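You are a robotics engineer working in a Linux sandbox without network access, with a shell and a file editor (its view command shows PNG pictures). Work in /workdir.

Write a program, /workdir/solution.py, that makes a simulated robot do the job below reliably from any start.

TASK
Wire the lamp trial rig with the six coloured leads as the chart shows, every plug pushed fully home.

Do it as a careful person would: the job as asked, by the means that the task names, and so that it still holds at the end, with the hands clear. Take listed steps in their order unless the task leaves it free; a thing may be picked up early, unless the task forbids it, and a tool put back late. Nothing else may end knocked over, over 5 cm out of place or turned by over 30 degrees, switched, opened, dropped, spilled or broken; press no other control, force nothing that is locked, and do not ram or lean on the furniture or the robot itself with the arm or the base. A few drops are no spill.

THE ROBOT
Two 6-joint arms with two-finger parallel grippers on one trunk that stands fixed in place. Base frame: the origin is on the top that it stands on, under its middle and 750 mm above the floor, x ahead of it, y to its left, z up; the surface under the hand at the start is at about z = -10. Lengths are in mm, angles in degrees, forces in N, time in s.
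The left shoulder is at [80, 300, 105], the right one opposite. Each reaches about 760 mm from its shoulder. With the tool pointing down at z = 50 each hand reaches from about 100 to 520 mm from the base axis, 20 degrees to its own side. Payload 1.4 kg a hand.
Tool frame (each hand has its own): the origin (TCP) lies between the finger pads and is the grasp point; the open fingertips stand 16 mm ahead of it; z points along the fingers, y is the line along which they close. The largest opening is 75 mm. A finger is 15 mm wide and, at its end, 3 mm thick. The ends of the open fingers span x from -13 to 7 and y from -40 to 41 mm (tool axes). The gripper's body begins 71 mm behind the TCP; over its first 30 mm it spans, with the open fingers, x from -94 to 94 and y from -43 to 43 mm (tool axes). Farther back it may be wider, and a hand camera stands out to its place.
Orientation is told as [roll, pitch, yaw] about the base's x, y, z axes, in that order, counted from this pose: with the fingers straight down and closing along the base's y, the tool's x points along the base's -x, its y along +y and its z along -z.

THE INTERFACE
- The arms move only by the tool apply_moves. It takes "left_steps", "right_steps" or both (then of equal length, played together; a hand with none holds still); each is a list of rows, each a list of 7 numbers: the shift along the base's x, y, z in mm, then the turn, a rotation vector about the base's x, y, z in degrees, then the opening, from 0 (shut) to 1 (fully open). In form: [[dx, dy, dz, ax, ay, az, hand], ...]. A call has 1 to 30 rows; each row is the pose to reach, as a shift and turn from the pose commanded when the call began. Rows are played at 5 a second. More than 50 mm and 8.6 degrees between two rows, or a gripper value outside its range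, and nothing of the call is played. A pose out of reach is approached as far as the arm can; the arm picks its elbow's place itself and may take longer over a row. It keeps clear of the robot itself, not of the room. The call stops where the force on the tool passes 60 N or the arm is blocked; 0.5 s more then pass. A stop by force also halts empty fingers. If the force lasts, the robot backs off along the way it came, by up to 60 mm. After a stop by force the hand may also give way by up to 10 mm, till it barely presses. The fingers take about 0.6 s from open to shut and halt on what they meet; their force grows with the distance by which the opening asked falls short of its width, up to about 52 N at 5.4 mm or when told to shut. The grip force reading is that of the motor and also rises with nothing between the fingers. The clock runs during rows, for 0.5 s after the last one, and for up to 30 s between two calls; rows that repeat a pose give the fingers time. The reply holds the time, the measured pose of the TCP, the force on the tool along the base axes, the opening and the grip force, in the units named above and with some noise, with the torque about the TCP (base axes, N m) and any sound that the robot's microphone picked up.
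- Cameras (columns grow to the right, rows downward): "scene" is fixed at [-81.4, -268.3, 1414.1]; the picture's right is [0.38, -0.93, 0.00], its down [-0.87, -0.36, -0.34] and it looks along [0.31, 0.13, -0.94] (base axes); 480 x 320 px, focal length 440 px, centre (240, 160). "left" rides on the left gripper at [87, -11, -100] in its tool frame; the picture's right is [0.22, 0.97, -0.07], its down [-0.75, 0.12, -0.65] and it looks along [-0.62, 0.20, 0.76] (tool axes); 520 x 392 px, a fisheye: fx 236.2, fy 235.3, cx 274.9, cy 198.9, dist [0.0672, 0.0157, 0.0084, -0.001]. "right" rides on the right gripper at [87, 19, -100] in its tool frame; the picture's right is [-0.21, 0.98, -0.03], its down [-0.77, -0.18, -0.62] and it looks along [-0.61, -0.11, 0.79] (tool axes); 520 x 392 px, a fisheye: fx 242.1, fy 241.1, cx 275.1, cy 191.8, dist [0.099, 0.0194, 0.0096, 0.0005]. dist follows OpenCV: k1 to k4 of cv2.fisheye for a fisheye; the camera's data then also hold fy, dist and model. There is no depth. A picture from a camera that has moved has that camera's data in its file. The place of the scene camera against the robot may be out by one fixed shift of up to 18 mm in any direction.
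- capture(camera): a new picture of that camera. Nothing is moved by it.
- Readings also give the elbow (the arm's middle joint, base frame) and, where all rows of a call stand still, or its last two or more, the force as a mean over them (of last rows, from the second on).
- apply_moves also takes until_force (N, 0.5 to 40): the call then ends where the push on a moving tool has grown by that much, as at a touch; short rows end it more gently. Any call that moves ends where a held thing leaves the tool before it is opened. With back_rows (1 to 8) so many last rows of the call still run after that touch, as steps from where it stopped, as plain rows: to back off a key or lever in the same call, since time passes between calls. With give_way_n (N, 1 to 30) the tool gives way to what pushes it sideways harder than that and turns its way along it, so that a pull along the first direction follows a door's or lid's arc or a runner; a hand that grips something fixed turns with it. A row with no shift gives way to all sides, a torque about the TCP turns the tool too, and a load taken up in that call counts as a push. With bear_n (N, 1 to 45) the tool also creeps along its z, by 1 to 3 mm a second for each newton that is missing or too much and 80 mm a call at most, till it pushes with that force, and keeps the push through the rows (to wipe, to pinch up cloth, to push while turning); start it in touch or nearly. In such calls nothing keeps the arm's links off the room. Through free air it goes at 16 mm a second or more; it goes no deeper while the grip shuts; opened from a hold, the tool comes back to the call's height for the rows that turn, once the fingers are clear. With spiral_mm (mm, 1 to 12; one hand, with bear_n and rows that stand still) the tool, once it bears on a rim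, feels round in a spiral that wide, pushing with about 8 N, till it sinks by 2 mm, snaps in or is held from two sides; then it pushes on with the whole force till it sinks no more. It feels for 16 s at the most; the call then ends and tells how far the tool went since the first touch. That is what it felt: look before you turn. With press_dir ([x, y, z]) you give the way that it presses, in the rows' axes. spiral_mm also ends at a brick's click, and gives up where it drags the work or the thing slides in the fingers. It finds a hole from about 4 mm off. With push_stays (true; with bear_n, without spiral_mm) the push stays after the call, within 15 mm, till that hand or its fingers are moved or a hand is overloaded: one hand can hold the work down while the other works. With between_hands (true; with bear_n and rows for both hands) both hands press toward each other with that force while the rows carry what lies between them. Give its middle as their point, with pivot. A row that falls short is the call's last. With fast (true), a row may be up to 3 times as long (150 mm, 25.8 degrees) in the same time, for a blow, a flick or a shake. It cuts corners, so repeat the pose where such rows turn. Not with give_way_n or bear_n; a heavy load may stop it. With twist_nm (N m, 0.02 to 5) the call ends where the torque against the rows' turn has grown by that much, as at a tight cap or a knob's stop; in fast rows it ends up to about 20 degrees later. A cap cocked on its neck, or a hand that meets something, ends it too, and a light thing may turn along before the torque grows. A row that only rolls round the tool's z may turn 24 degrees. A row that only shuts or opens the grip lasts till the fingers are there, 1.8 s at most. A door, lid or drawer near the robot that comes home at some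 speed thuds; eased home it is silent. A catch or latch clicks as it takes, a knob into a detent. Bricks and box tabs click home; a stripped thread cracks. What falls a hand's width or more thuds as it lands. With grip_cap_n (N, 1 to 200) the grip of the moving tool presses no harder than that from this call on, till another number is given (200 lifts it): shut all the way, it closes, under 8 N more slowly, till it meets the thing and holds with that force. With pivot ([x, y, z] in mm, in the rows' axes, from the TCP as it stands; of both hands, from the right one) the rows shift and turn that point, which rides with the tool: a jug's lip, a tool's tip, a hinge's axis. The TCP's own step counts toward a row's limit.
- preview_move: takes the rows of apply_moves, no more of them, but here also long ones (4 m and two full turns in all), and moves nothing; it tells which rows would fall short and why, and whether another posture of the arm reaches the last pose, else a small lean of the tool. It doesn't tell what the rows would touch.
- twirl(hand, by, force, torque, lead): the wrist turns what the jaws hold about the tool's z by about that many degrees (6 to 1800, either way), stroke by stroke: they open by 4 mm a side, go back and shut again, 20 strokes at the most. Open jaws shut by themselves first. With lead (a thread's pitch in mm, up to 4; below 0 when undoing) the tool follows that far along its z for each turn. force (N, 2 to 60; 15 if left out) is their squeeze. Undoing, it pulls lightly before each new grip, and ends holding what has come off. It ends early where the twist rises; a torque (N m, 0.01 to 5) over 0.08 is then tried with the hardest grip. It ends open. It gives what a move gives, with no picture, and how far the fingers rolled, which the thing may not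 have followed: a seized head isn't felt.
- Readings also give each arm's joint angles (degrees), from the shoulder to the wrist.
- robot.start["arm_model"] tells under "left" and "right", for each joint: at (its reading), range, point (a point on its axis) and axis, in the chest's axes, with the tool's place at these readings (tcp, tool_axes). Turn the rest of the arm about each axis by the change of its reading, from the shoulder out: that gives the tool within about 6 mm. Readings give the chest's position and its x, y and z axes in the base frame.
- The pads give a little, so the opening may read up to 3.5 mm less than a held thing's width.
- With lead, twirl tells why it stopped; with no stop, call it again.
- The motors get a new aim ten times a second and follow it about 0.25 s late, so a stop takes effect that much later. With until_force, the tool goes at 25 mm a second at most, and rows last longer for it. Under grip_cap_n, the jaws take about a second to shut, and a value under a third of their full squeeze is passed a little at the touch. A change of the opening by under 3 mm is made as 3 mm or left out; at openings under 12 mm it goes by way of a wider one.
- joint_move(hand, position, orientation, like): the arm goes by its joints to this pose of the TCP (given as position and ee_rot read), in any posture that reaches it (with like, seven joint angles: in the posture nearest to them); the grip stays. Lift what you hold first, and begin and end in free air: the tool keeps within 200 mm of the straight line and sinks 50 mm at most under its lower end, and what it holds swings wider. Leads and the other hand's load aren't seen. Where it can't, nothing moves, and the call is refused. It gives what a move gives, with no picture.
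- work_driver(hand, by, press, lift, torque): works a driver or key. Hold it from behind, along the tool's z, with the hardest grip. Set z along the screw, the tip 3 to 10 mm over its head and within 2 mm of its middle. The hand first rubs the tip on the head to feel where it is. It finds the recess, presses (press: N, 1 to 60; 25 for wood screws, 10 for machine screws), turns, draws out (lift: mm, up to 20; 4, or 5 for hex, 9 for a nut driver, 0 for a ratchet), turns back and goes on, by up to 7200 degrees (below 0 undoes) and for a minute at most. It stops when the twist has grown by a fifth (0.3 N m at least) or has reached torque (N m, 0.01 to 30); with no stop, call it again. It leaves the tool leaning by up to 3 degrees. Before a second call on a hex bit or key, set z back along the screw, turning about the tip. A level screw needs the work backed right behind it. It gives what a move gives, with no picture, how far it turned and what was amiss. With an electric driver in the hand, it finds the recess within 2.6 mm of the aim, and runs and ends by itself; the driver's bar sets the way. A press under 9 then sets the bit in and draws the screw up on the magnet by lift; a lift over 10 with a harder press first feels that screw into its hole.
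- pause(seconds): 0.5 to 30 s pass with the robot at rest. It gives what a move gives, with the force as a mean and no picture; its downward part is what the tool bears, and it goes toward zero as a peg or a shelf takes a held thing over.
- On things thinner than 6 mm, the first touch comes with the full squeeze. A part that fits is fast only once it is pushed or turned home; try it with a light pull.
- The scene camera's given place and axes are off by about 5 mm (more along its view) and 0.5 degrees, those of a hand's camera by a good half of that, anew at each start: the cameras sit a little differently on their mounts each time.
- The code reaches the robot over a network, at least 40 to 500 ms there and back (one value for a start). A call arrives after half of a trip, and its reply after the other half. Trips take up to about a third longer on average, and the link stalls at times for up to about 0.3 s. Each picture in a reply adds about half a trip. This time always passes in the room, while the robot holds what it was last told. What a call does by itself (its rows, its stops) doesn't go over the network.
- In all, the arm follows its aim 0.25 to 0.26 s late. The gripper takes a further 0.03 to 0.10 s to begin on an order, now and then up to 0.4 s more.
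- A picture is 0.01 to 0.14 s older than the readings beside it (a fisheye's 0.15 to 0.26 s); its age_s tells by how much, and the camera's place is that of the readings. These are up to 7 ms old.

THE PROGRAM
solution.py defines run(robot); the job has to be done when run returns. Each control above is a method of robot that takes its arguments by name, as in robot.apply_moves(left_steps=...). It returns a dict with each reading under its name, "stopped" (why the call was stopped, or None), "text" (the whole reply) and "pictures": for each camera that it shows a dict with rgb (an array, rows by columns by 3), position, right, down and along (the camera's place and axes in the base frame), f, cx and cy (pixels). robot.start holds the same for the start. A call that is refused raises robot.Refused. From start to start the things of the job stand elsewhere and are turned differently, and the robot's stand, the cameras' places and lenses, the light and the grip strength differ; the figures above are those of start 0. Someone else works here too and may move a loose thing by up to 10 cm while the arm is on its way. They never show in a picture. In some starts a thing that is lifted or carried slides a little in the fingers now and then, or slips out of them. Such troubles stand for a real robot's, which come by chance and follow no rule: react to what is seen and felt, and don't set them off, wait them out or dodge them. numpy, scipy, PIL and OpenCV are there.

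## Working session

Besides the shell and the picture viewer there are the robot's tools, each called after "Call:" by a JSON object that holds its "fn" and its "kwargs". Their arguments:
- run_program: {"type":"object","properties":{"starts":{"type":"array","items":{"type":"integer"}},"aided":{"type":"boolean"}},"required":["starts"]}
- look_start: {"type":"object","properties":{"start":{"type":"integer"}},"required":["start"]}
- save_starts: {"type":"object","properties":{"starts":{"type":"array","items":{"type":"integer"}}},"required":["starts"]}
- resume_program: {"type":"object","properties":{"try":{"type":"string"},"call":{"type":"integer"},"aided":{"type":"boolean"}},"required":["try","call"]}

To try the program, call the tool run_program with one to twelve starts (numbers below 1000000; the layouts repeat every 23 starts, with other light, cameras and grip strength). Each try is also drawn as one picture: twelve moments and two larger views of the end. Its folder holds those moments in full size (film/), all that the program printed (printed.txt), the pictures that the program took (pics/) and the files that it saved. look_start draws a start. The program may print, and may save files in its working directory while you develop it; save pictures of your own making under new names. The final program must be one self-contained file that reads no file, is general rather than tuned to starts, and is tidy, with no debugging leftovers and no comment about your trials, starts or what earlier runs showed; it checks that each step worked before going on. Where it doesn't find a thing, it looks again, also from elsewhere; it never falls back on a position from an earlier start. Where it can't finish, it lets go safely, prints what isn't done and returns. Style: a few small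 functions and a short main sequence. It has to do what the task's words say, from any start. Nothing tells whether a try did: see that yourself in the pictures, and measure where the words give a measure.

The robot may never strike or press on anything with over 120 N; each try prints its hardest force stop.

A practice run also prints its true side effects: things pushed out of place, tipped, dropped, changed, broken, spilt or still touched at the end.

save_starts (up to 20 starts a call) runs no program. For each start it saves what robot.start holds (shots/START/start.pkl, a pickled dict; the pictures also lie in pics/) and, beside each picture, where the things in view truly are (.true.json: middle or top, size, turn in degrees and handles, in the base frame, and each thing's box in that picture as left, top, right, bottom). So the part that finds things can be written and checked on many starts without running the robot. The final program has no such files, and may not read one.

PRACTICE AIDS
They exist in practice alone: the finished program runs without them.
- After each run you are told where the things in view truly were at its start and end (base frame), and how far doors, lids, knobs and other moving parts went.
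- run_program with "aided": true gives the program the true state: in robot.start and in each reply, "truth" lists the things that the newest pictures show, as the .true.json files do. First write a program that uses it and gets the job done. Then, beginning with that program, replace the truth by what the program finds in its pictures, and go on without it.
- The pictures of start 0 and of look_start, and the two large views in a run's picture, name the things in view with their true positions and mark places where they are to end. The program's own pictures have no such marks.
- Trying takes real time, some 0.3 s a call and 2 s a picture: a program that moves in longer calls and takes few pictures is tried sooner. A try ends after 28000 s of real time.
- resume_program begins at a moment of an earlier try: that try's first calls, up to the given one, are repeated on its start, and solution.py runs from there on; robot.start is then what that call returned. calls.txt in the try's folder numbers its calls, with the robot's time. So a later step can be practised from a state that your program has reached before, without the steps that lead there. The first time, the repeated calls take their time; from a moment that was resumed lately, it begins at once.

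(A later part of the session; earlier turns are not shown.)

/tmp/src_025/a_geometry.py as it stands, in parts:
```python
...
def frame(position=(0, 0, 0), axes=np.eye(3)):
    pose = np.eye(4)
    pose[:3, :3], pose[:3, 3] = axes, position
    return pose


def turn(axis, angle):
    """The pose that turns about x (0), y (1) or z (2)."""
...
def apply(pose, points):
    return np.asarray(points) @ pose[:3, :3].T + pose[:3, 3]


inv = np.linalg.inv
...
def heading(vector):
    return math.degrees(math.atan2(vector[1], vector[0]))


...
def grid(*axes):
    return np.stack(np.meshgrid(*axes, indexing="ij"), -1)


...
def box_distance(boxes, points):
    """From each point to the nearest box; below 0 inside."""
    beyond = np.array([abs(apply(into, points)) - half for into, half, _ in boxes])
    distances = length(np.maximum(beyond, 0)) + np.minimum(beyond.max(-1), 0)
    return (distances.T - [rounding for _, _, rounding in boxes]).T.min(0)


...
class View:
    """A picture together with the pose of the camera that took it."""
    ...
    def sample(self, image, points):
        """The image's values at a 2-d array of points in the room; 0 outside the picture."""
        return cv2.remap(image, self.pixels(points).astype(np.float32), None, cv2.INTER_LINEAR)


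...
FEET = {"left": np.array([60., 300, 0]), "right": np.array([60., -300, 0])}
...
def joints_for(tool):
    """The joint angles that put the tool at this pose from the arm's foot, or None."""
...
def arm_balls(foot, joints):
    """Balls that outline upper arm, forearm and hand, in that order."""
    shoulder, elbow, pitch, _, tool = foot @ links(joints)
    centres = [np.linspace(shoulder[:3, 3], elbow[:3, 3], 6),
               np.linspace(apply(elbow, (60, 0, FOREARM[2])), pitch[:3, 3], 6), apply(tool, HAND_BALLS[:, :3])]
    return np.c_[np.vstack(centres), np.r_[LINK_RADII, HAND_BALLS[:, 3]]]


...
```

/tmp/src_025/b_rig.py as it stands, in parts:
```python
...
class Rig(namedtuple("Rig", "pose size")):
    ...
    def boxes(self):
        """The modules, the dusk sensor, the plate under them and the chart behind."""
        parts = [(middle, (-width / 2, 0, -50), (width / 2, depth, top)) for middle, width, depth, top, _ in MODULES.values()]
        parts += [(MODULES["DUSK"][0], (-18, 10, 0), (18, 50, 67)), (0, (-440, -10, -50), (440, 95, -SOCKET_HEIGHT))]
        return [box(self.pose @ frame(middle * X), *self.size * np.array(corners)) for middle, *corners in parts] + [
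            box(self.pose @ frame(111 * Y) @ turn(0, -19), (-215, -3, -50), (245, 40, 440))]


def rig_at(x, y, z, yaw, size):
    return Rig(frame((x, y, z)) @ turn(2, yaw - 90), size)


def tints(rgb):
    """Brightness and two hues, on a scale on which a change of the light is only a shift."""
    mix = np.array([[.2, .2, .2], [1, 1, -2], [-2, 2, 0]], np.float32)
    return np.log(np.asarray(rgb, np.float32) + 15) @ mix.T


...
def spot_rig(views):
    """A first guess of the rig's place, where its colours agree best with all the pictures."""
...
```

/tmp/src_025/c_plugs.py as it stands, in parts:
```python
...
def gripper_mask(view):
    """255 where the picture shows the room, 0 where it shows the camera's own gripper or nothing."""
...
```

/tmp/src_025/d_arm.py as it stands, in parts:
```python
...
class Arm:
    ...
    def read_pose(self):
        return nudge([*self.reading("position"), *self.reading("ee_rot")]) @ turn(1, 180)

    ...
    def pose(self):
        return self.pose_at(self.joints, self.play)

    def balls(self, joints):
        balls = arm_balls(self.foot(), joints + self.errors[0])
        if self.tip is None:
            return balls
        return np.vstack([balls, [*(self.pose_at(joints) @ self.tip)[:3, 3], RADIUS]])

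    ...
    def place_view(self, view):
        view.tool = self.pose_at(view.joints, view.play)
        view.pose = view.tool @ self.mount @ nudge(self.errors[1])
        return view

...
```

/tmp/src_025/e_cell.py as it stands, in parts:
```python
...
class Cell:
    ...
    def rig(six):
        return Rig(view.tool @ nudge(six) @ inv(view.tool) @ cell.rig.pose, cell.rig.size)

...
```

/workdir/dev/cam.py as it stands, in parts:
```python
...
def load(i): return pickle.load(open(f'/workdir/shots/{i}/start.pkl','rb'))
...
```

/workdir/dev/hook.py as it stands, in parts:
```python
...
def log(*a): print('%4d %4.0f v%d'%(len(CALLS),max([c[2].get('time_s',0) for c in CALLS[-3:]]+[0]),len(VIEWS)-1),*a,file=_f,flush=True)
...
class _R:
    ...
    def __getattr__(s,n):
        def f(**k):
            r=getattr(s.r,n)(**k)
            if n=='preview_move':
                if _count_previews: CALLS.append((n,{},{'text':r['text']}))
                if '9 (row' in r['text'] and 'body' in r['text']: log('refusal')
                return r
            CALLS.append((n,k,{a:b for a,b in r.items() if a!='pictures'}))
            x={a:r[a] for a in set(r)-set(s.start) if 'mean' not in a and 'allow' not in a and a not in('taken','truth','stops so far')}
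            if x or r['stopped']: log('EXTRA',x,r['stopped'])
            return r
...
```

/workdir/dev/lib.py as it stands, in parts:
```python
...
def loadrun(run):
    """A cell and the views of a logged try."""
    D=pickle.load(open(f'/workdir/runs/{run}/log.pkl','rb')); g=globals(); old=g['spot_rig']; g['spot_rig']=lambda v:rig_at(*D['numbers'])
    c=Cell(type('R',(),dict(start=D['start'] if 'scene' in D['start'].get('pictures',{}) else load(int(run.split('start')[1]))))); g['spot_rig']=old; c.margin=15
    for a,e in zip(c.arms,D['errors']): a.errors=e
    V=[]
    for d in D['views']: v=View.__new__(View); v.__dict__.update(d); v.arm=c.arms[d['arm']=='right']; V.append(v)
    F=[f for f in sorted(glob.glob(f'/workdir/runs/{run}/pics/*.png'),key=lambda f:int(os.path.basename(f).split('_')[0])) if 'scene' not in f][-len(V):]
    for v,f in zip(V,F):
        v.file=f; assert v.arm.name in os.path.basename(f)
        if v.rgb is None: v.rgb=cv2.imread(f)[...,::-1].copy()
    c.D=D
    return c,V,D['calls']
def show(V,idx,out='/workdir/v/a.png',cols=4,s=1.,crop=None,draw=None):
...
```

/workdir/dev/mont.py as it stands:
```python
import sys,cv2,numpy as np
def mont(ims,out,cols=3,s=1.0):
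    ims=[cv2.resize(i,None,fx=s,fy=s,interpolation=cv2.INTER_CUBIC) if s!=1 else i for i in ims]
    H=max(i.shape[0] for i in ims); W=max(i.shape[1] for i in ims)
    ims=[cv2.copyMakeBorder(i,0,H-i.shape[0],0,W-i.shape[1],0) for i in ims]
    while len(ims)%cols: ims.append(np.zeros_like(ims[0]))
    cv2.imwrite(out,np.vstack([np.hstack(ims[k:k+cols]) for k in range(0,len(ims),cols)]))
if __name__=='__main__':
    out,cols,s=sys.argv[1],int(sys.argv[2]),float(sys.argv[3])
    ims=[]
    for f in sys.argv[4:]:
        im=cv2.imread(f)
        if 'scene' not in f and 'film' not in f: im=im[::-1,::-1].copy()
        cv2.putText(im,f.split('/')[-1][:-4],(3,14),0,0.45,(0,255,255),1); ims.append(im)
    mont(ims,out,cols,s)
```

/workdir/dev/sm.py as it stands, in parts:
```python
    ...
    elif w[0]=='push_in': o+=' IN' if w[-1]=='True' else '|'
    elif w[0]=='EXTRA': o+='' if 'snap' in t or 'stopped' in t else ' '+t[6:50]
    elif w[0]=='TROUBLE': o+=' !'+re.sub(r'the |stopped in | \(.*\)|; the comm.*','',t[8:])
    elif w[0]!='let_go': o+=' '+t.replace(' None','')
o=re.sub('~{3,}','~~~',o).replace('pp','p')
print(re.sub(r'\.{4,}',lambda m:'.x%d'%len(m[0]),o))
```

View /workdir/runs/025_start66/film.png

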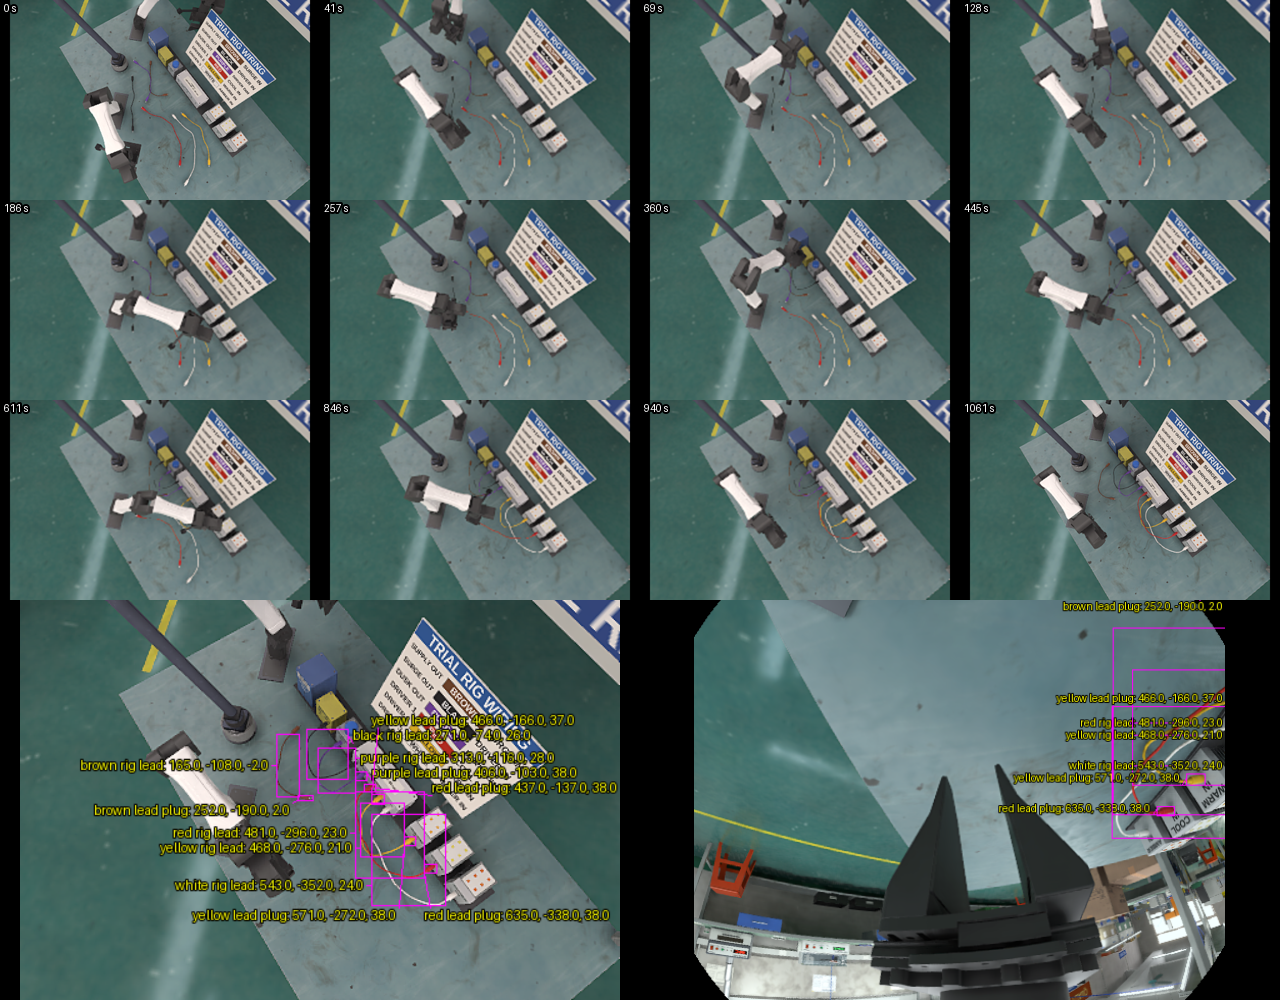

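```bash
cd /workdir; python3 dev/sm.py 025_start47 596 629 f | cut -c1-900;  python3 dev/sm.py 025_start47 1783 1820 f | cut -c1-900; python3 dev/sm.py 025_start51 | grep -n "didn" ; grep -h -E "out of reach, appro" runs/025*/dev.txt | sed 's/hand out of reach, approached as far as the arm can//' | cut -c1-160; python3 - <<'E'
import sys; sys.path.insert(0,'dev')
from lib import *
c,V,C=loadrun('025_start47')
show(V,[92,93,94,344,345,346],cols=3,s=1)
E
```

```text
 lay
596 v88 pur. (226,-203|-43) 0.99 r(t36) DRIVER DIM h90:.97 w12.0 0[-24.5 -3.9 31.2] t[-12.3 -0.1 -3.3] held(0.2,-2.1,-1) 0[-8.6 2.6 -1.7] t[ 0.9 -0.3 -1. ] t[ 1. -0.4 0.2] p[ 1. -0.4 0.2] p[2.8 0.3 0.4] p[2.8 0.3 0.4] p[ 4.4 -1.1 0.8] p[ 4.4 -1.1 0.8] p[ 6.8 -0.3 2.1] p[ 6.8 -0.3 2.1] p[8.3 0.1 5.5] p[8.3 0.1 5.5] p[15. -0.6 10.6]| t[11.3 -2. 7.8] t[ 4.4 -4. 12.9] !plug doesn't follow hand lay
629 v93 pur
 lay
1783 v339 red... (168,-616|-82) 0.87 r(t36) DRIVER 1 h342:.96 w12.0 0[-29.2 0.7 28.2] t[-12.5 -0.3 -3.6] held(0.8,-1.8,0) 0[-7.2 1.3 -2.1] t[-2.6 0.2 -3. ] t[-1.6 -1.2 -0.2] t[-1. -0.4 0.5] p[-1. -0.4 0.5] p[-0. 0.1 0.5] p[-0. 0.1 0.5] p[ 1.8 -0.2 1.5] p[ 1.8 -0.2 1.5] p[3.8 0.2 4. ] p[3.8 0.2 4. ] p[6.3 0.1 8.6] p[6.3 0.1 8.6] p[ 8. -0.1 12.1] p[ 8. -0.1 12.1] p[12. 0.3 11.4]| t[ 7.6 -1.3 11.6] t[ 5.5 -1.7 14.5] !plug doesn't follow hand lay
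1820 v345 red
6:151 v41 whi (219,-132|98) 0.95 r(t36) DRIVER 3 h42:.95 w12.2ttttpp|tttpp|tttpp|tttpp|ttpp| !plug didn't go into DRIVER 3 lay
 175  238 v33 EXTRA {'right ': "row 9 (row 9: the arm would meet the robot's body; short by 4.0 mm and 5.0 degrees)"} None
 635  827 v94 EXTRA {'left ': 'row 24 (row 24: the arm would meet the other arm; short by 19.0 mm and 5.0 degrees)'} None
 872 1195 v148 EXTRA {'right ': "row 10 (row 10: the arm would meet the robot's body; short by 14.0 mm and 4.0 degrees)"} None
1346 1904 v260 EXTRA {'left ': 'row 28 (row 28: the arm would meet the other arm; short by 13.0 mm and 3.0 degrees)'} None
1381 1960 v270 EXTRA {'right ': "row 8 (row 8: the arm would meet the robot's body; short by 7.0 mm and 4.0 degrees)"} None
1383 1962 v270 EXTRA {'right ': 'row 6 (row 6: joint 4 at its end (1 is at the shoulder); short by 7.0 mm and 3.0 degrees)'} None
1385 1964 v270 EXTRA {'right ': "row 2 (row 2: the arm would meet the robot's body; short by 9.0 mm and 6.0 degrees)"} None
1437 2021 v278 EXTRA {'left ': 'row 26 (row 26: the arm would meet the other arm; short by 19.0 mm and 5.0 degrees)'} None
1528 2137 v295 EXTRA {'left ': 'row 24 (row 24: the arm would meet the other arm; short by 7.0 mm and 2.0 degrees)'} None
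1905 2776 v370 EXTRA {'right ': "row 15 (row 15: the arm would meet the robot's body; short by 4.0 mm and 1.0 degrees)"} None
1932 2821 v376 EXTRA {'right ': "row 23 (row 23: the arm would meet the robot's body; short by 12.0 mm and 4.0 degrees)"} None
 110  254 v43 EXTRA {'right ': "row 2 (row 2: the arm would meet the robot's body; short by 15.0 mm and 0.0 degrees)", 'hardest press of base, trunk or arm so f
 111  255 v43 EXTRA {'right ': "row 1 (row 1: the arm would meet the robot's body; short by 20.0 mm and 0.0 degrees)", 'hardest press of base, trunk or arm so f
 113  257 v43 EXTRA {'right ': "row 1 (row 1: the arm would meet the robot's body; short by 19.0 mm and 1.0 degrees)", 'hardest press of base, trunk or arm so f
 119  259 v43 EXTRA {'right ': "row 1 (row 1: the arm would meet the robot's body; short by 28.0 mm and 6.0 degrees)", 'hardest press of base, trunk or arm so f
 121  260 v43 EXTRA {'right ': "row 1 (row 1: the arm would meet the robot's body; short by 23.0 mm and 6.0 degrees)", 'hardest press of base, trunk or arm so f
 123  262 v43 EXTRA {'right ': "row 1 (row 1: the arm would meet the robot's body; short by 27.0 mm and 6.0 degrees)", 'hardest press of base, trunk or arm so f
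 125  263 v43 EXTRA {'right ': "row 1 (row 1: the arm would meet the robot's body; short by 22.0 mm and 6.0 degrees)", 'hardest press of base, trunk or arm so f
 127  264 v43 EXTRA {'right ': "row 1 (row 1: the arm would meet the robot's body; short by 24.0 mm and 5.0 degrees)", 'hardest press of base, trunk or arm so f
 129  265 v43 EXTRA {'right ': "row 1 (row 1: the arm would meet the robot's body; short by 21.0 mm and 6.0 degrees)", 'hardest press of base, trunk or arm so f
 131  266 v43 EXTRA {'right ': "row 1 (row 1: the arm would meet the robot's body; short by 25.0 mm and 5.0 degrees)", 'hardest press of base, trunk or arm so f
 133  268 v43 EXTRA {'right ': "row 1 (row 1: the arm would meet the robot's body; short by 21.0 mm and 6.0 degrees)", 'hardest press of base, trunk or arm so f
 571  924 v109 EXTRA {'left ': 'row 10 (row 10: joint 4 at its end (1 is at the shoulder); short by 11.0 mm and 1.0 degrees)', 'hardest press of base, trunk or 
```

View /workdir/v/a.png

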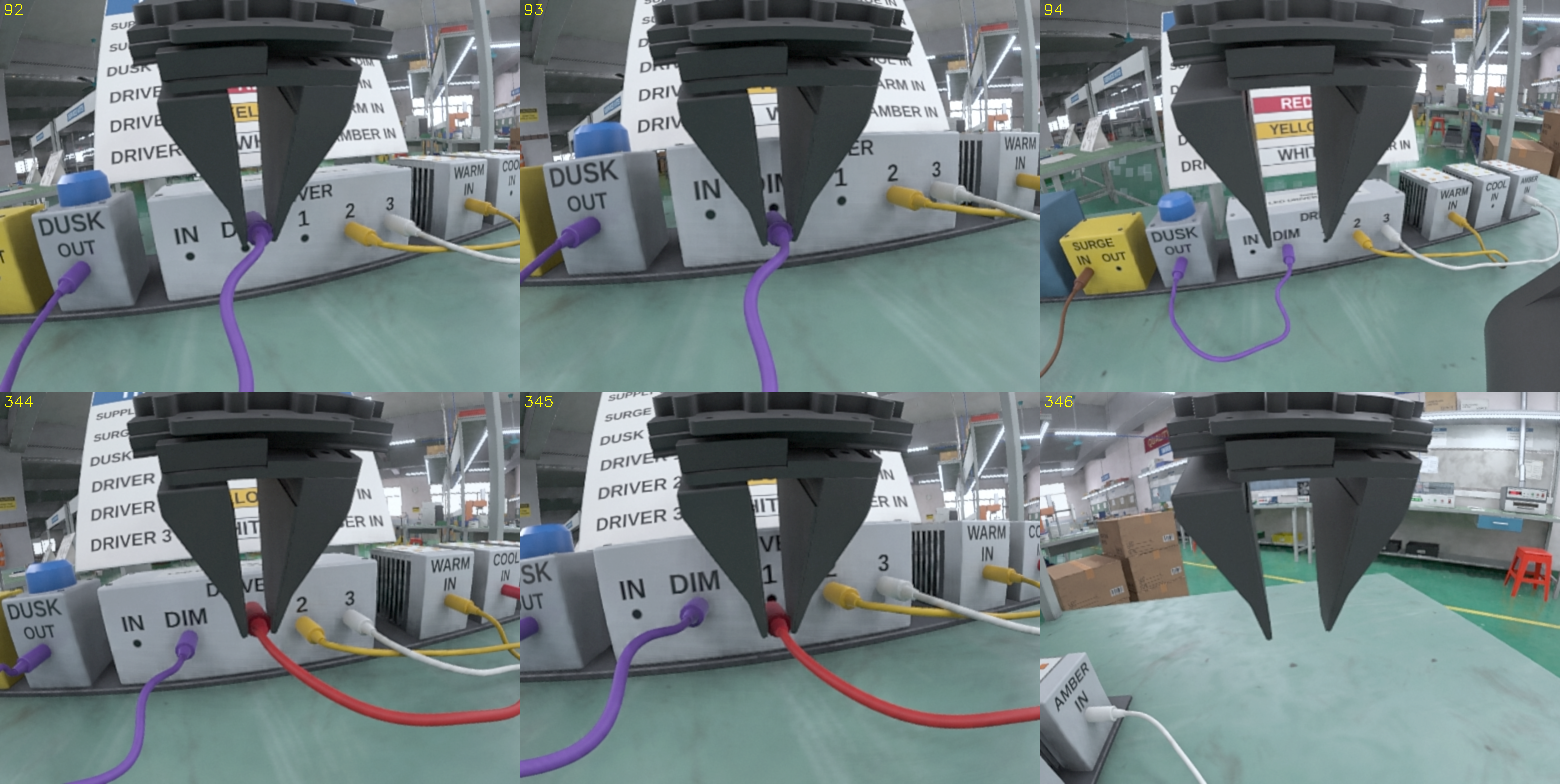

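```bash
cd /workdir; cat > dev/t_calls.py <<'E'
import sys,pickle
C=pickle.load(open(f'/workdir/runs/{sys.argv[1]}/log.pkl','rb'))['calls']
for i in range(int(sys.argv[2]),int(sys.argv[3])):
    n,k,r=C[i]
    if n in('apply_moves','joint_move'):
        a=k.get('hand') or ('left' if 'left_steps' in k else 'right')
        print(i,a[0],len(k.get(a+'_steps',[])),'F'*bool(k.get('fast')),r[a+'_position'],r[a+'_ee_rot'],'w',r[a+'_width'],'g',r[a+'_grasp_force'],'f',[round(x) for x in r[a+'_ft_force']],r.get('heard',''),(r['stopped'] or '')[:70])
E
python3 dev/t_calls.py 025_start47 610 629; python3 dev/t_calls.py 025_start47 1803 1820; grep -h -o "hardest press.*" runs/025*/dev.txt | uniq | cut -c1-200| uniq -w 80; python3 dev/sm.py 025_start66 0 200| cut -c1-200; grep -m1 -B3 "hardest press" runs/025_start66/dev.txt | cut -c1-250
```

```text
611 r 12  [276.2, -225.3, 37.4] [0.6, -30.8, -4.2] w 12.0 g 54.0 f [-1, 0, 0]  
613 r 12  [285.9, -227.4, 40.0] [1.2, -30.9, -5.6] w 12.0 g 53.8 f [-3, -1, -1]  
614 r 12  [285.9, -227.5, 40.9] [1.4, -31.0, -5.7] w 12.0 g 54.3 f [-2, 0, 0]  
615 r 6 F [287.8, -226.9, 40.9] [1.6, -31.3, -5.5] w 12.0 g 54.2 f [2, 0, -1]  
616 r 8 F [289.3, -228.3, 41.2] [1.3, -31.5, -5.1] w 12.0 g 53.9 f [2, 0, -4]  
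617 r 10 F [291.7, -227.6, 42.0] [1.9, -31.9, -5.3] w 12.0 g 54.2 f [3, -1, -2]  stopped in row 6 (right hand): the arm was blocked; the commanded pose
618 r 12 F [293.3, -226.3, 44.6] [3.1, -32.7, -7.4] w 12.0 g 53.9 f [3, 0, -5]  stopped in row 6 (right hand): the arm was blocked; the commanded pose
619 r 12 F [300.2, -226.0, 47.2] [4.0, -35.7, -8.9] w 12.0 g 54.0 f [4, 0, -6]  stopped in row 6 (right hand): the arm was blocked; the commanded pose
620 r 12  [296.4, -227.2, 45.3] [2.1, -35.1, -8.8] w 12.0 g 54.1 f [8, -2, -8]  
621 r 12  [290.7, -228.4, 47.3] [2.0, -39.4, -10.9] w 11.8 g 54.0 f [11, -2, -9]  
622 r 6  [290.9, -229.4, 47.5] [4.3, -43.4, -16.3] w 11.7 g 54.2 f [25, -1, -19]  
623 r 8  [253.8, -227.4, 46.2] [4.7, -41.5, -16.8] w 0.0 g 41.8 f [2, -1, 1]  stopped in row 5 (right hand): the held thing left the tool; the comma
624 r 8  [213.9, -216.1, 71.7] [-2.2, -35.7, -48.2] w 0.0 g 41.8 f [0, -1, -1]  
625 r 0  [212.6, -217.9, 71.8] [-2.3, -35.9, -49.2] w 0.0 g 41.4 f [0, -1, 1]  
626 r 5  [211.7, -219.0, 13.0] [-2.9, -36.1, -49.0] w 0.0 g 42.1 f [-1, 1, 5]  
627 r 3  [205.5, -224.4, 13.8] [-5.4, -36.3, -47.1] w 21.7 g 0.0 f [-3, 1, 4]  
628 r 4  [206.9, -224.7, 72.9] [-5.2, -36.4, -47.2] w 22.0 g 0.0 f [0, 0, -1]  
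1803 r 12  [280.5, -269.4, 37.7] [2.4, -29.0, -6.2] w 12.0 g 54.4 f [-6, 0, 2]  
1804 r 12  [281.4, -270.6, 40.3] [2.5, -29.1, -6.3] w 12.0 g 53.9 f [-5, 0, 1]  
1805 r 12  [282.0, -269.4, 41.0] [2.4, -29.2, -6.1] w 12.0 g 54.0 f [-3, 1, 1]  
1806 r 6 F [283.2, -268.9, 40.7] [2.6, -29.6, -6.1] w 12.0 g 54.4 f [1, 1, -3]  
1807 r 8 F [285.1, -269.8, 41.2] [3.0, -30.1, -6.2] w 12.0 g 53.9 f [0, 0, 0]  
1808 r 10 F [287.1, -269.6, 42.8] [3.2, -31.0, -6.0] w 12.0 g 54.1 f [2, -1, -4]  stopped in row 6 (right hand): the arm was blocked; the commanded pose
1809 r 12 F [289.7, -268.7, 45.8] [3.9, -32.8, -7.3] w 12.0 g 54.4 f [3, -1, -6]  stopped in row 6 (right hand): the arm was blocked; the commanded pose
1810 r 12 F [291.7, -268.7, 47.6] [4.5, -34.7, -8.0] w 12.0 g 53.7 f [-2, -3, 0]  stopped in row 6 (right hand): the arm was blocked; the commanded pose
1811 r 12 F [295.2, -268.3, 51.0] [3.1, -30.2, -7.7] w 11.8 g 54.2 f [4, 0, -5]  stopped in row 6 (right hand): the arm was blocked; the commanded pose
1812 r 12  [291.4, -269.0, 47.2] [4.0, -34.8, -9.8] w 11.7 g 54.0 f [2, -1, -2]  
1813 r 12  [290.0, -269.3, 46.7] [4.5, -38.7, -10.6] w 11.7 g 54.2 f [7, -2, -6]  
1814 r 5  [266.3, -270.6, 41.8] [5.5, -40.3, -13.4] w 0.0 g 41.4 f [1, -1, 0]  stopped in row 5 (right hand): the held thing left the tool; the comma
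1815 r 23  [148.0, -594.4, 59.2] [2.4, -30.5, -89.1] w 0.0 g 41.1 f [0, 1, -2]  
1816 r 0  [148.5, -595.3, 60.0] [2.4, -30.5, -89.0] w 0.0 g 40.9 f [-1, 0, 0]  
1817 r 5  [147.9, -588.8, 2.3] [1.2, -29.1, -88.3] w 0.0 g 41.6 f [-2, 5, 10]  
1818 r 3  [148.9, -596.1, 2.3] [1.5, -31.0, -88.7] w 22.0 g 0.0 f [0, 0, 1]  
1819 r 4  [149.8, -598.8, 63.3] [1.9, -32.1, -89.2] w 22.0 g 0.1 f [0, 0, -1]  
hardest press of base, trunk or arm so far': '55 N'} stopped in row 10 (left hand): the arm was blocked (forearm on something outside); the commanded pose is now the measured one
hardest press of base, trunk or arm so far': '67 N'} stopped in row 5 (left hand): the arm was blocked (forearm on something outside); the commanded pose is now the measured one
hardest press of base, trunk or arm so far': '67 N', 'stopped in row 5 (left hand)': 'the arm was blocked; the commanded pose is now the measured one'} stopped in row 5 (left hand): the arm was blocke
hardest press of base, trunk or arm so far': '67 N'} None
hardest press of base, trunk or arm so far': '67 N'} stopped in row 6 (right hand): the arm was blocked; the commanded pose is now the measured one
hardest press of base, trunk or arm so far': '67 N'} None
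hardest press of base, trunk or arm so far': '67 N'} stopped in row 6 (right hand): the arm was blocked; the commanded pose is now the measured one
hardest press of base, trunk or arm so far': '67 N'} None
hardest press of base, trunk or arm so far': '67 N'} stopped in row 6 (right hand): the arm was blocked; the commanded pose is now the measured one
hardest press of base, trunk or arm so far': '67 N'} None
hardest press of base, trunk or arm so far': '67 N'} stopped in row 6 (right hand): the arm was blocked; the commanded pose is now the measured one
hardest press of base, trunk or arm so far': '67 N'} None
 {'hardest press of base, trunk or arm so far {'hardest press of base, trunk or arm so far {'hardest press of base, trunk or arm so far {'hardest press of base, trunk or arm so far {'hardest press of 
97 v42 bla~~ (169,-384|-76) 0.85 r(t36) DRIVER IN {'hardest press of base, trunk or arm so far h43:.80 {'hardest press of base, trunk or arm so far {'hardest press of base, trunk or arm so far {'harde
113 v43 bla~~~ {'right hand out of reach, aproached as far {'right hand out of reach, aproached as far {'right hand out of reach, aproached as far {'right hand out of reach, aproached as far {'right h
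169 v49 bla {'hardest press of base, trunk or arm so far {'hardest press of base, trunk or arm so far. (81,-58|155) 0.88 r(t36) SURGE OUT {'hardest press of base, trunk or arm so far h51:.88 {'hardest
194 v54 bro !SUPPLY OUT is out of reach
194 v54 bro {'hardest press of base, trunk or arm so far {'hardest press of base, trunk or arm so far. !SUPPLY OUT is out of reach
198 v55 bro {'hardest press of base, trunk or arm so far
   3   15 v-1 EXTRA {'stopped in row 10 (left hand)': 'the arm was blocked (forearm on something outside); the commanded pose is now the measured one', 'the left forearm leant on something, up to 60 N': '', 'hardest press of base, trunk or arm so far
```

```bash
cd /workdir; sed -i "s/'allow' not in a and/'allow' not in a and 'hardest' not in a and/" dev/hook.py; sed -i "s/if 'snap' in t or 'stopped' in t else/if 'snap' in t or ('stopped' in t and 'leant' not in t) or t[8:15]=='hardest' else/" dev/sm.py; sed -i "s/^o=re.sub('~{3,}'/o=re.sub(r\"\\\\{'(left|right) hand out of reach, approached as far ?\",'<OOR>',o); o=re.sub('~{3,}'/; s/.replace('pp','p')//" dev/sm.py; grep -E "leant|outside" runs/025*/dev.txt | cut -c1-330; python3 dev/t_calls.py 025_start66 0 14;  python3 dev/sm.py 025_start66 0 700| cut -c1-200 | grep -v "SUPPLY OUT is"; python3 - <<'E'
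import sys; sys.path.insert(0,'dev')
from lib import *
c,V,C=loadrun('025_start66')
print(c.D['numbers']); r=spot_rig([View(p) for p in c.D['start']['pictures'].values()]); print(r.pose[:3,3],heading(r.pose[:,1]))
for i in (2,3,4,5): print(C[i][2].get('left_joint angles'),C[i][2].get('left_elbow'))
E
```

```text
runs/025_start53/dev.txt: 454  828 v89 EXTRA {'stopped in row 6 (left hand)': 'the arm was blocked (hand on something outside); the commanded pose is now the measured one', 'heard': 'snap'} stopped in row 6 (left hand): the arm was blocked (hand on something outside); the commanded pose is now the measured one
runs/025_start66/dev.txt:   3   15 v-1 EXTRA {'stopped in row 10 (left hand)': 'the arm was blocked (forearm on something outside); the commanded pose is now the measured one', 'the left forearm leant on something, up to 60 N': '', 'hardest press of base, trunk or arm so far': '55 N'} stopped in row 10 (left hand): the arm was b
runs/025_start66/dev.txt:   4   17 v-1 EXTRA {'stopped in row 5 (left hand)': 'the arm was blocked (forearm on something outside); the commanded pose is now the measured one', 'the left forearm leant on something, up to 67 N': '', 'hardest press of base, trunk or arm so far': '67 N'} stopped in row 5 (left hand): the arm was blo
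runs/025_start66/dev.txt:   5   19 v-1 EXTRA {'the left forearm leant on something, up to 48 N': '', 'hardest press of base, trunk or arm so far': '67 N', 'stopped in row 5 (left hand)': 'the arm was blocked; the commanded pose is now the measured one'} stopped in row 5 (left hand): the arm was blocked; the commanded pose is now
0 r 8  [195.8, -415.9, 117.9] [-0.2, -14.6, -38.3] w 75.0 g 0.0 f [1, -1, 2]  
1 r 0  [196.2, -416.1, 117.4] [-0.1, -14.9, -39.1] w 75.0 g 0.0 f [0, 0, 0]  
2 l 17  [335.5, 177.7, 151.3] [-1.1, 0.6, 43.0] w 27.4 g 0.0 f [-2, 2, 0]  stopped in row 10 (left hand): the arm was blocked (forearm on somethi
3 l 13  [350.0, 185.2, 145.8] [0.8, -7.4, 55.9] w 27.4 g 0.1 f [0, 2, 0]  stopped in row 5 (left hand): the arm was blocked (forearm on somethin
4 l 13  [344.9, 179.2, 143.8] [-1.4, -4.6, 56.7] w 27.4 g 0.1 f [-2, 3, 0]  stopped in row 5 (left hand): the arm was blocked; the commanded pose 
5 l 14  [243.3, -155.1, 89.0] [0.0, -23.7, 1.9] w 27.4 g 0.0 f [-1, 2, -2]  
6 l 0  [243.5, -154.8, 88.4] [0.1, -23.7, 1.9] w 27.4 g 0.0 f [0, 1, -1]  
8 l 15  [66.8, 109.2, 152.0] [0.6, -13.1, -0.6] w 27.4 g 0.1 f [1, -1, 1]  
10 l 13  [209.7, -104.9, 80.2] [0.7, -37.3, -1.3] w 27.4 g 0.0 f [0, 3, -1]  
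12 l 11  [215.8, -34.0, 83.0] [0.6, -3.8, -27.1] w 27.4 g 0.1 f [1, -1, 0]  
 {'stopped in row 10 (left hand)': 'the arm w {'stopped in row 5 (left hand)': 'the arm wa {'the left forearm leant on something, up to
97 v42 bla~~ (169,-384|-76) 0.85 r(t36) DRIVER IN h43:.80 <OOR>!right arm stopped: out of reach <OOR><OOR>
113 v43 bla~~~ <OOR><OOR><OOR><OOR><OOR><OOR><OOR><OOR>..~~ (167,-386|-76) 0.84 r(t36) DRIVER IN h46:.82 w12.6tttttppppp IN
169 v49 bla. (81,-58|155) 0.88 r(t36) SURGE OUT h51:.88 w12.4tttppppp IN
207 v58 pur (83,30|154) 0.99 r(t36) DUSK OUT h59:.95 w12.4ttttppppp IN
229 v62 pur. move(206,-277|-103) 0.92 r(t0) (297,-249|-25) h64:.91 w12.4 lay
259 v64 pur. (298,-253|-45) 0.99 r(t36) DRIVER DIM h66:.94 w12.4ttppp IN
281 v69 yel move(442,-250|150) 0.99 r(t-0)F (396,-183|89) h70:.93 w12.4 lay
304 v70 yel... (392,-183|94) 0.97 r(t36) DRIVER 2 h73:.94 w12.4ttppppppp IN
332 v76 yel. (550,-412|-42) 0.99 r(t36) WARM IN h78:.94 w12.4tttttppp IN
358 v81 whi move(390,-269|146) 0.94 r(t-0)F (351,-365|56) h82:.91 w12.4 lay
380 v82 whi.. move(323,-331|113) 0.84 r(t0) (331,-260|69) h85:.82 w12.4 lay
414 v85 whi... (329,-257|75) 0.97 r(t36) DRIVER 3 h88:.94 w12.4tttttppppp IN
443 v91 whi. (532,-568|-68) 0.94 r(t40,l-40) AMBER IN h93:.87 w12.4t held(0.2,-3.7,-0)ttttppppp IN
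469 v96 red (468,-516|-86) 1.00 r(t36,l-20) COOL IN h97:.95 w12.4t held(0.0,-3.2,-0)ttttppp IN
493 v100 red. move(243,-326|157) 0.94 r(t-0)F (300,-260|76) h102:.94 w12.4 lay
516 v102 red. move(297,-259|110) 0.98 r(t0) (370,-254|59) h104:.00 w12.4 lay
547 v104 red. (369,-252|71) 0.99 r(t36) DRIVER 1 h106:.94 w12.4ttppp IN <OOR>
571 v109 bro.~~ drag(246,-162|165) l(t-20)F (174,-176|165) lay
[np.float64(435.89807373425896), np.float64(-118.84034338326873), np.float64(44.032924392456586), 45.595756758632895, np.float64(1.0127539565326051)]
[ 442. -142.   35.] 44.00000000000001
[16.1, 10.4, 0.0, 87.3, 81.6, 89.0, 59.1] [125.1, 280.9, 365.1]
[17.7, 10.2, 0.0, 87.8, 80.7, 97.4, 73.6] [124.0, 279.0, 364.9]
[17.3, 8.2, 0.0, 90.8, 78.4, 94.1, 73.9] [115.2, 282.8, 365.8]
[71.0, 52.4, 0.0, 36.1, 84.1, 112.6, 71.5] [134.8, 82.9, 266.1]
```

```bash
cd /workdir; cat > dev/t_chart.py <<'E'
import sys; sys.path.insert(0,'dev')
from lib import *
ims=[]
for run in sys.argv[1:]:
    D=pickle.load(open(f'runs/{run}/log.pkl','rb')); rig=rig_at(*D['numbers']); v=View(D['start']['pictures']['scene'])
    P=rig.pose@frame(111*Y)@turn(0,-19)
    g=grid(np.arange(520,-60,-2.),[0],np.arange(-360,360,2.))[:,0,:,::-1]
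    im=v.sample(v.rgb,apply(P,g))[...,::-1].copy()
    cv2.rectangle(im,((360-215)//2,40),((360+245)//2,285),(0,0,255),1); cv2.putText(im,run[4:]+' %.2f'%rig.size,(3,14),0,.5,(0,255,255),1); ims.append(im)
mont(ims,'v/a.png',4)
E
python3 dev/t_chart.py 025_start{66,47,46,48,51,53} 023_start6 024_start12
```

```text
(no output)
```

View /workdir/v/a.png

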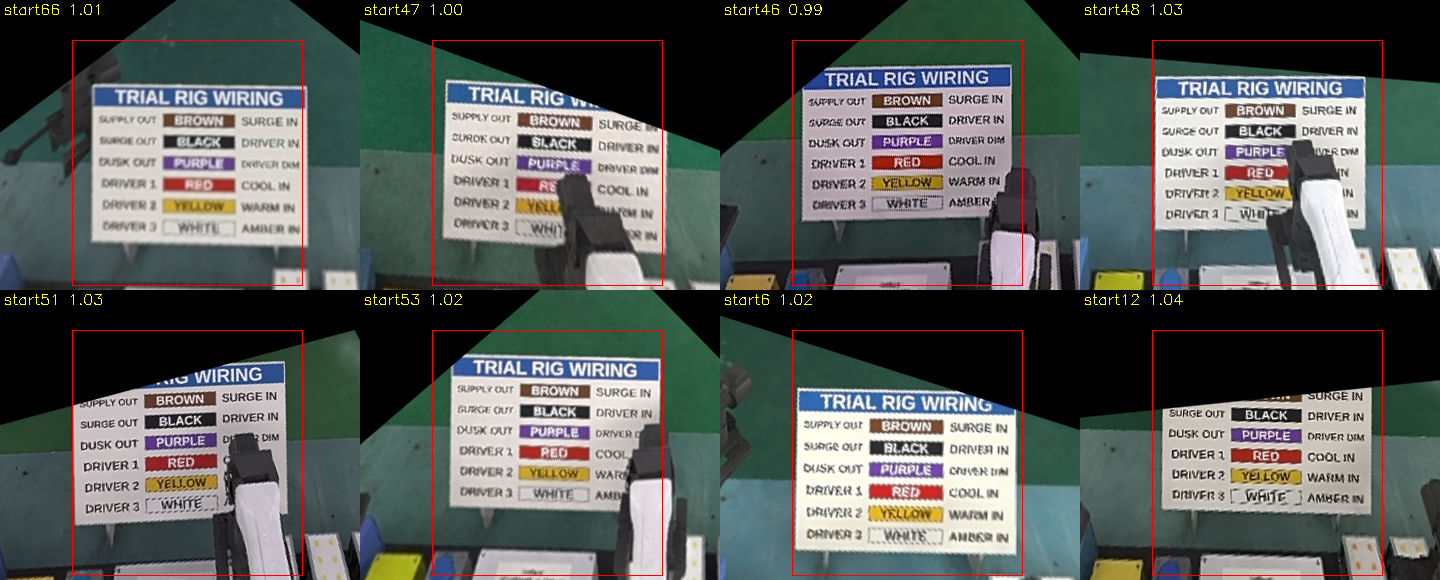

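```bash
cd /workdir; cat > dev/t_chart2.py <<'E'
import sys; sys.path.insert(0,'dev')
from lib import *
from scipy.optimize import minimize
# sketch in the chart's axes from its middle: 424 x 305
W=(215,215,215); dots=[]
for u in np.linspace(-200,200,11):
    dots+=[((u,0,147),(50,100,170)),((u,0,104),W),((u,0,-146),W)]
for k,col in enumerate([(130,75,45),(35,35,35),(125,60,170),(195,45,45),(215,180,40)]):
    w=81-41.3*k
    dots+=[((u,0,w+d),col) for u in (-66,58) for d in(-8,8)]+[((u,0,w-20.6),W) for u in(-200,-140,-85,-40,0,40,80,140,200)]+[((u,0,w),W) for u in(-82,75,-207,207)]
PL=np.array([d[0] for d in dots]); WT=tints([d[1] for d in dots])
def pose(rig,x): return rig.pose@frame(x[:3])@turn(2,x[3])@turn(0,-x[4])
ims=[]
for run in sys.argv[1:]:
    c,V,C=loadrun(run); V=[v.arm.place_view(v) for v in V[:24]]; sc=View(c.D['start']['pictures']['scene'])
    M=[gripper_mask(v)/255 for v in V]+[np.ones((320,480))]; V=V+[sc]
    I=[np.dstack([cv2.GaussianBlur(tints(v.rgb),(0,0),1),m]).astype(np.float32) for v,m in zip(V,M)]
    def score(xs):
        P=np.array([apply(pose(c.rig,x),PL*x[5]) for x in xs]); t=0
        for v,im in zip(V,I):
            s=v.sample(im,P); seen=s[...,3:]>.99; n=seen.sum(1,keepdims=True)+1e-6
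            a,b=((p-(p*seen).sum(1,keepdims=True)/n)*seen for p in(s[...,:3],WT))
            t=t+(a*b).sum((1,2))/np.sqrt(((a*a).sum((1,2))+5)*((b*b).sum((1,2))+5))*n.ravel()
        return t
    rng=np.random.default_rng(0); mu=np.array([15,180,210,0,19,1.]); cov=np.diag(np.array([20,25,25,4,6,.02])**2)
    for it in range(25):
        xs=rng.multivariate_normal(mu,cov,400); s=score(xs); e=xs[np.argsort(-s)[:40]]; cov=.6*(e-mu).T@(e-mu)/40+.4*cov; mu=e.mean(0)
    P=pose(c.rig,mu); k=apply(inv(c.rig.pose)@P,np.array([(-212,0,-152),(212,0,-152),(-212,0,152),(212,0,152)])*mu[5])
    print(run,mu,'%.0f'%s.max(),'size %.2f'%c.rig.size,k.round().astype(int).tolist(),flush=True)
    g=grid(np.arange(170,-170,-1.),[0],np.arange(-230,230,1.))[:,0,:,::-1]*mu[5]
    S=np.array([np.where(v.sample(m,apply(P,g))[...,None]>.99,v.sample(v.rgb,apply(P,g)),np.nan) for v,m in zip(V,M)])
    ims.append(np.nan_to_num(np.nanmedian(S,0))[...,::-1].astype(np.uint8))
mont(ims,'v/a.png',4)
E
python3 dev/t_chart2.py 025_start{66,47,46,48,51,53} 023_start6 024_start12 2>&1 | grep -v -i warn
```

```text
025_start66 [ 12.13 176.95 191.76   0.02  18.02   0.94] 431 size 1.01 [[-187, 133, 56], [211, 133, 56], [-187, 221, 328], [211, 221, 328]]
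025_start47 [ 14.44 177.45 192.53   1.53  17.55   0.94] 470 size 1.00 [[-184, 129, 56], [215, 140, 56], [-186, 215, 329], [213, 226, 329]]
025_start46 [ 15.42 188.11 196.11   2.23  20.93   1.  ] 607 size 0.99 [[-195, 125, 54], [230, 142, 54], [-199, 234, 338], [225, 251, 338]]
  ims.append(np.nan_to_num(np.nanmedian(S,0))[...,::-1].astype(np.uint8))
025_start48 [ 13.56 186.91 191.84  -0.33  21.81   0.97] 353 size 1.03 [[-193, 133, 55], [219, 131, 55], [-192, 243, 329], [220, 241, 329]]
025_start51 [ 11.7  187.58 194.3    1.16  20.8    0.99] 596 size 1.03 [[-197, 130, 53], [223, 138, 53], [-199, 237, 335], [221, 245, 335]]
025_start53 [ 12.58 180.96 191.44  -1.07  19.94   0.96] 518 size 1.02 [[-193, 135, 54], [216, 127, 54], [-191, 235, 329], [218, 227, 329]]
023_start6 [ 14.77 179.99 192.63   0.55  18.7    0.96] 531 size 1.02 [[-189, 131, 54], [219, 135, 54], [-190, 225, 331], [218, 229, 331]]
024_start12 [ 13.12 185.41 192.55   0.77  19.91   0.99] 564 size 1.04 [[-197, 131, 51], [224, 137, 51], [-198, 234, 334], [223, 240, 334]]
```

View /workdir/v/a.png

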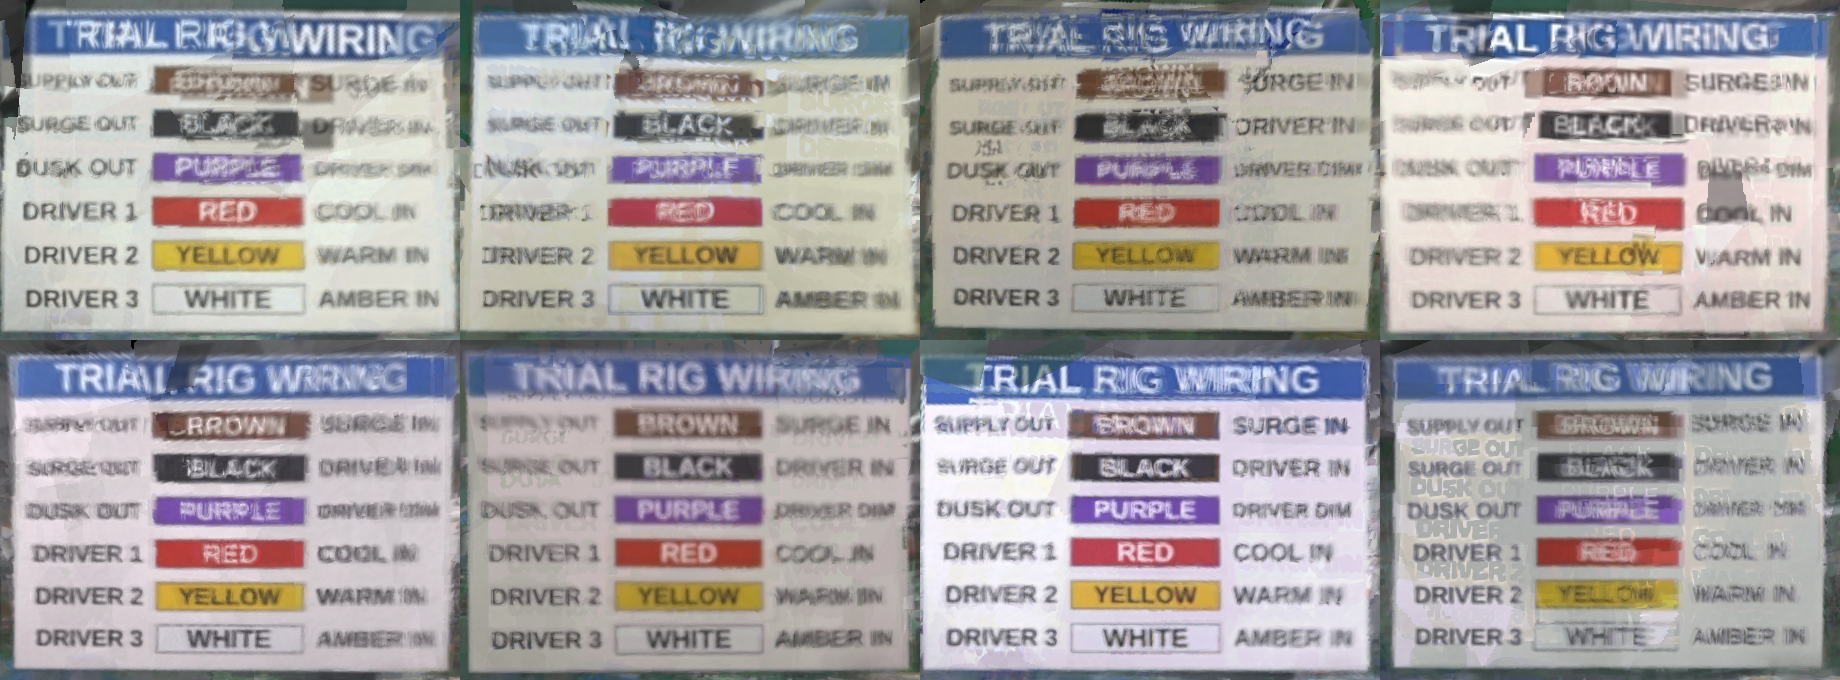

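```bash
cd /workdir; cat > /tmp/t.py <<'E'
import sys; sys.path.insert(0,'dev')
from lib import *
c,V,C=loadrun('025_start66'); a=c.arms[0]; S=c.D['start']; print(a.errors)
r0=spot_rig([View(p) for p in S['pictures'].values()])
prev=S
for i in (2,3,4,5):
    a.reply=prev; P=a.read_pose(); prev=C[i][2]; print(i,C[i][2]['stopped'])
    for k,row in enumerate(C[i][1]['left_steps'][:12]):
        T=frame(P[:3,3]+row[:3],Rotation.from_rotvec(row[3:6],degrees=True).as_matrix()@P[:3,:3]); j=joints_for(frame(-FEET['left'])@T)
        b=a.balls(j)[:14]; d=box_distance(c.rig.boxes()[-1:],b[:,:3])-b[:,3]; b0=arm_balls(frame(FEET['left']),j)[:14]; d0=box_distance(r0.boxes()[-1:],b0[:,:3])-b0[:,3]
        if d.min()<50: print('  ',k+1,j.round(),'%.0f ball %d, guess %.0f'%(d.min(),d.argmin(),d0.min()),apply(inv(c.rig.pose),b[11,:3]).round())
print(C[2][2]['text'][:900])
E
python3 /tmp/t.py; ls runs/025_start66/film | head -3; python3 - <<'E'
import cv2,glob,numpy as np
f=sorted(glob.glob('/workdir/runs/025_start66/film/*'))
a=cv2.imread(f[4]); print(a.shape); b=cv2.imread(f[2]); 
cv2.imwrite('/workdir/v/a.png',np.hstack([cv2.resize(a[110:270,160:380],None,fx=3.5,fy=3.5,interpolation=cv2.INTER_CUBIC),cv2.resize(b[30:190,140:360],None,fx=3.5,fy=3.5,interpolation=cv2.INTER_CUBIC)]))
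E
```

```text
[[ 1.07  0.14  0.3   4.8   1.02 -2.61]
 [-1.34  0.97 -4.29  0.08 -0.11 -0.14]
 [ 0.4   2.32  0.42  0.53 -0.84  0.  ]
 [-0.   -0.53  0.3  -2.84 -3.84 -0.17]
 [-0.13 -0.05  0.02 -0.04 -0.01 -0.04]]
2 stopped in row 10 (left hand): the arm was blocked (forearm on something outside); the commanded pose is now the measured one
   1 [-4. 21. 78. 81. -1. -7.] 34 ball 11, guess 56 [-289.  275.  330.]
   2 [ -8.  18.  78.  84.  -1. -14.] 30 ball 11, guess 50 [-285.  249.  346.]
   3 [-12.  15.  79.  86.  -2. -21.] 27 ball 11, guess 47 [-282.  221.  357.]
   4 [-16.  13.  80.  88.  -2. -28.] 31 ball 13, guess 45 [-279.  191.  367.]
   5 [-21.  11.  82.  87.  -2. -37.] 38 ball 12, guess 48 [-276.  161.  373.]
3 stopped in row 5 (left hand): the arm was blocked (forearm on something outside); the commanded pose is now the measured one
   1 [-23.   9.  90.  81.   2. -65.] 37 ball 12, guess 47 [-274.  149.  346.]
4 stopped in row 5 (left hand): the arm was blocked; the commanded pose is now the measured one
   1 [-24.   8.  90.  80.   6. -76.] 39 ball 12, guess 49 [-277.  145.  347.]
5 None
   1 [-25.   6.  94.  77.   7. -77.] 44 ball 12, guess 54 [-283.  139.  341.]
time_s: 15.3
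left_position: [335.5, 177.7, 151.3]
left_ee_rot: [-1.1, 0.6, 43.0]
left_ft_force: [-2.0, 2.4, -0.5]
left_moment: [0.03, -0.05, -0.01]
left_width: 27.4
left_grasp_force: 0.0
left_joint angles: [16.1, 10.4, 0.0, 87.3, 81.6, 89.0, 59.1]
left_elbow: [125.1, 280.9, 365.1]
right_position: [195.8, -416.5, 117.4]
right_ee_rot: [-0.2, -14.9, -39.0]
right_ft_force: [1.1, -1.2, 0.1]
right_moment: [-0.01, 0.01, -0.02]
right_width: 75.0
right_grasp_force: 0.1
right_joint angles: [-40.3, -25.1, 0.0, 125.0, 65.2, 89.8, -1.3]
right_elbow: [-10.0, -241.0, 343.9]
left joints allow a turn about the tool's z of: [190.0, -60.0]
the left forearm leant on something, up to 60 N
chest position: [-0.1, -0.1, 105.1]
chest axes: [[1.0, -0.0002, 0.0], [0.0002, 1.0, 0.0], [0.0, 0.0, 1.0]]
hardest press of base, trunk or arm so far: 55 N
stops so far: 1
stopped in row 10 (left hand): the arm was blocked 
00_0s.png
01_41s.png
02_69s.png
(400, 640, 3)
```

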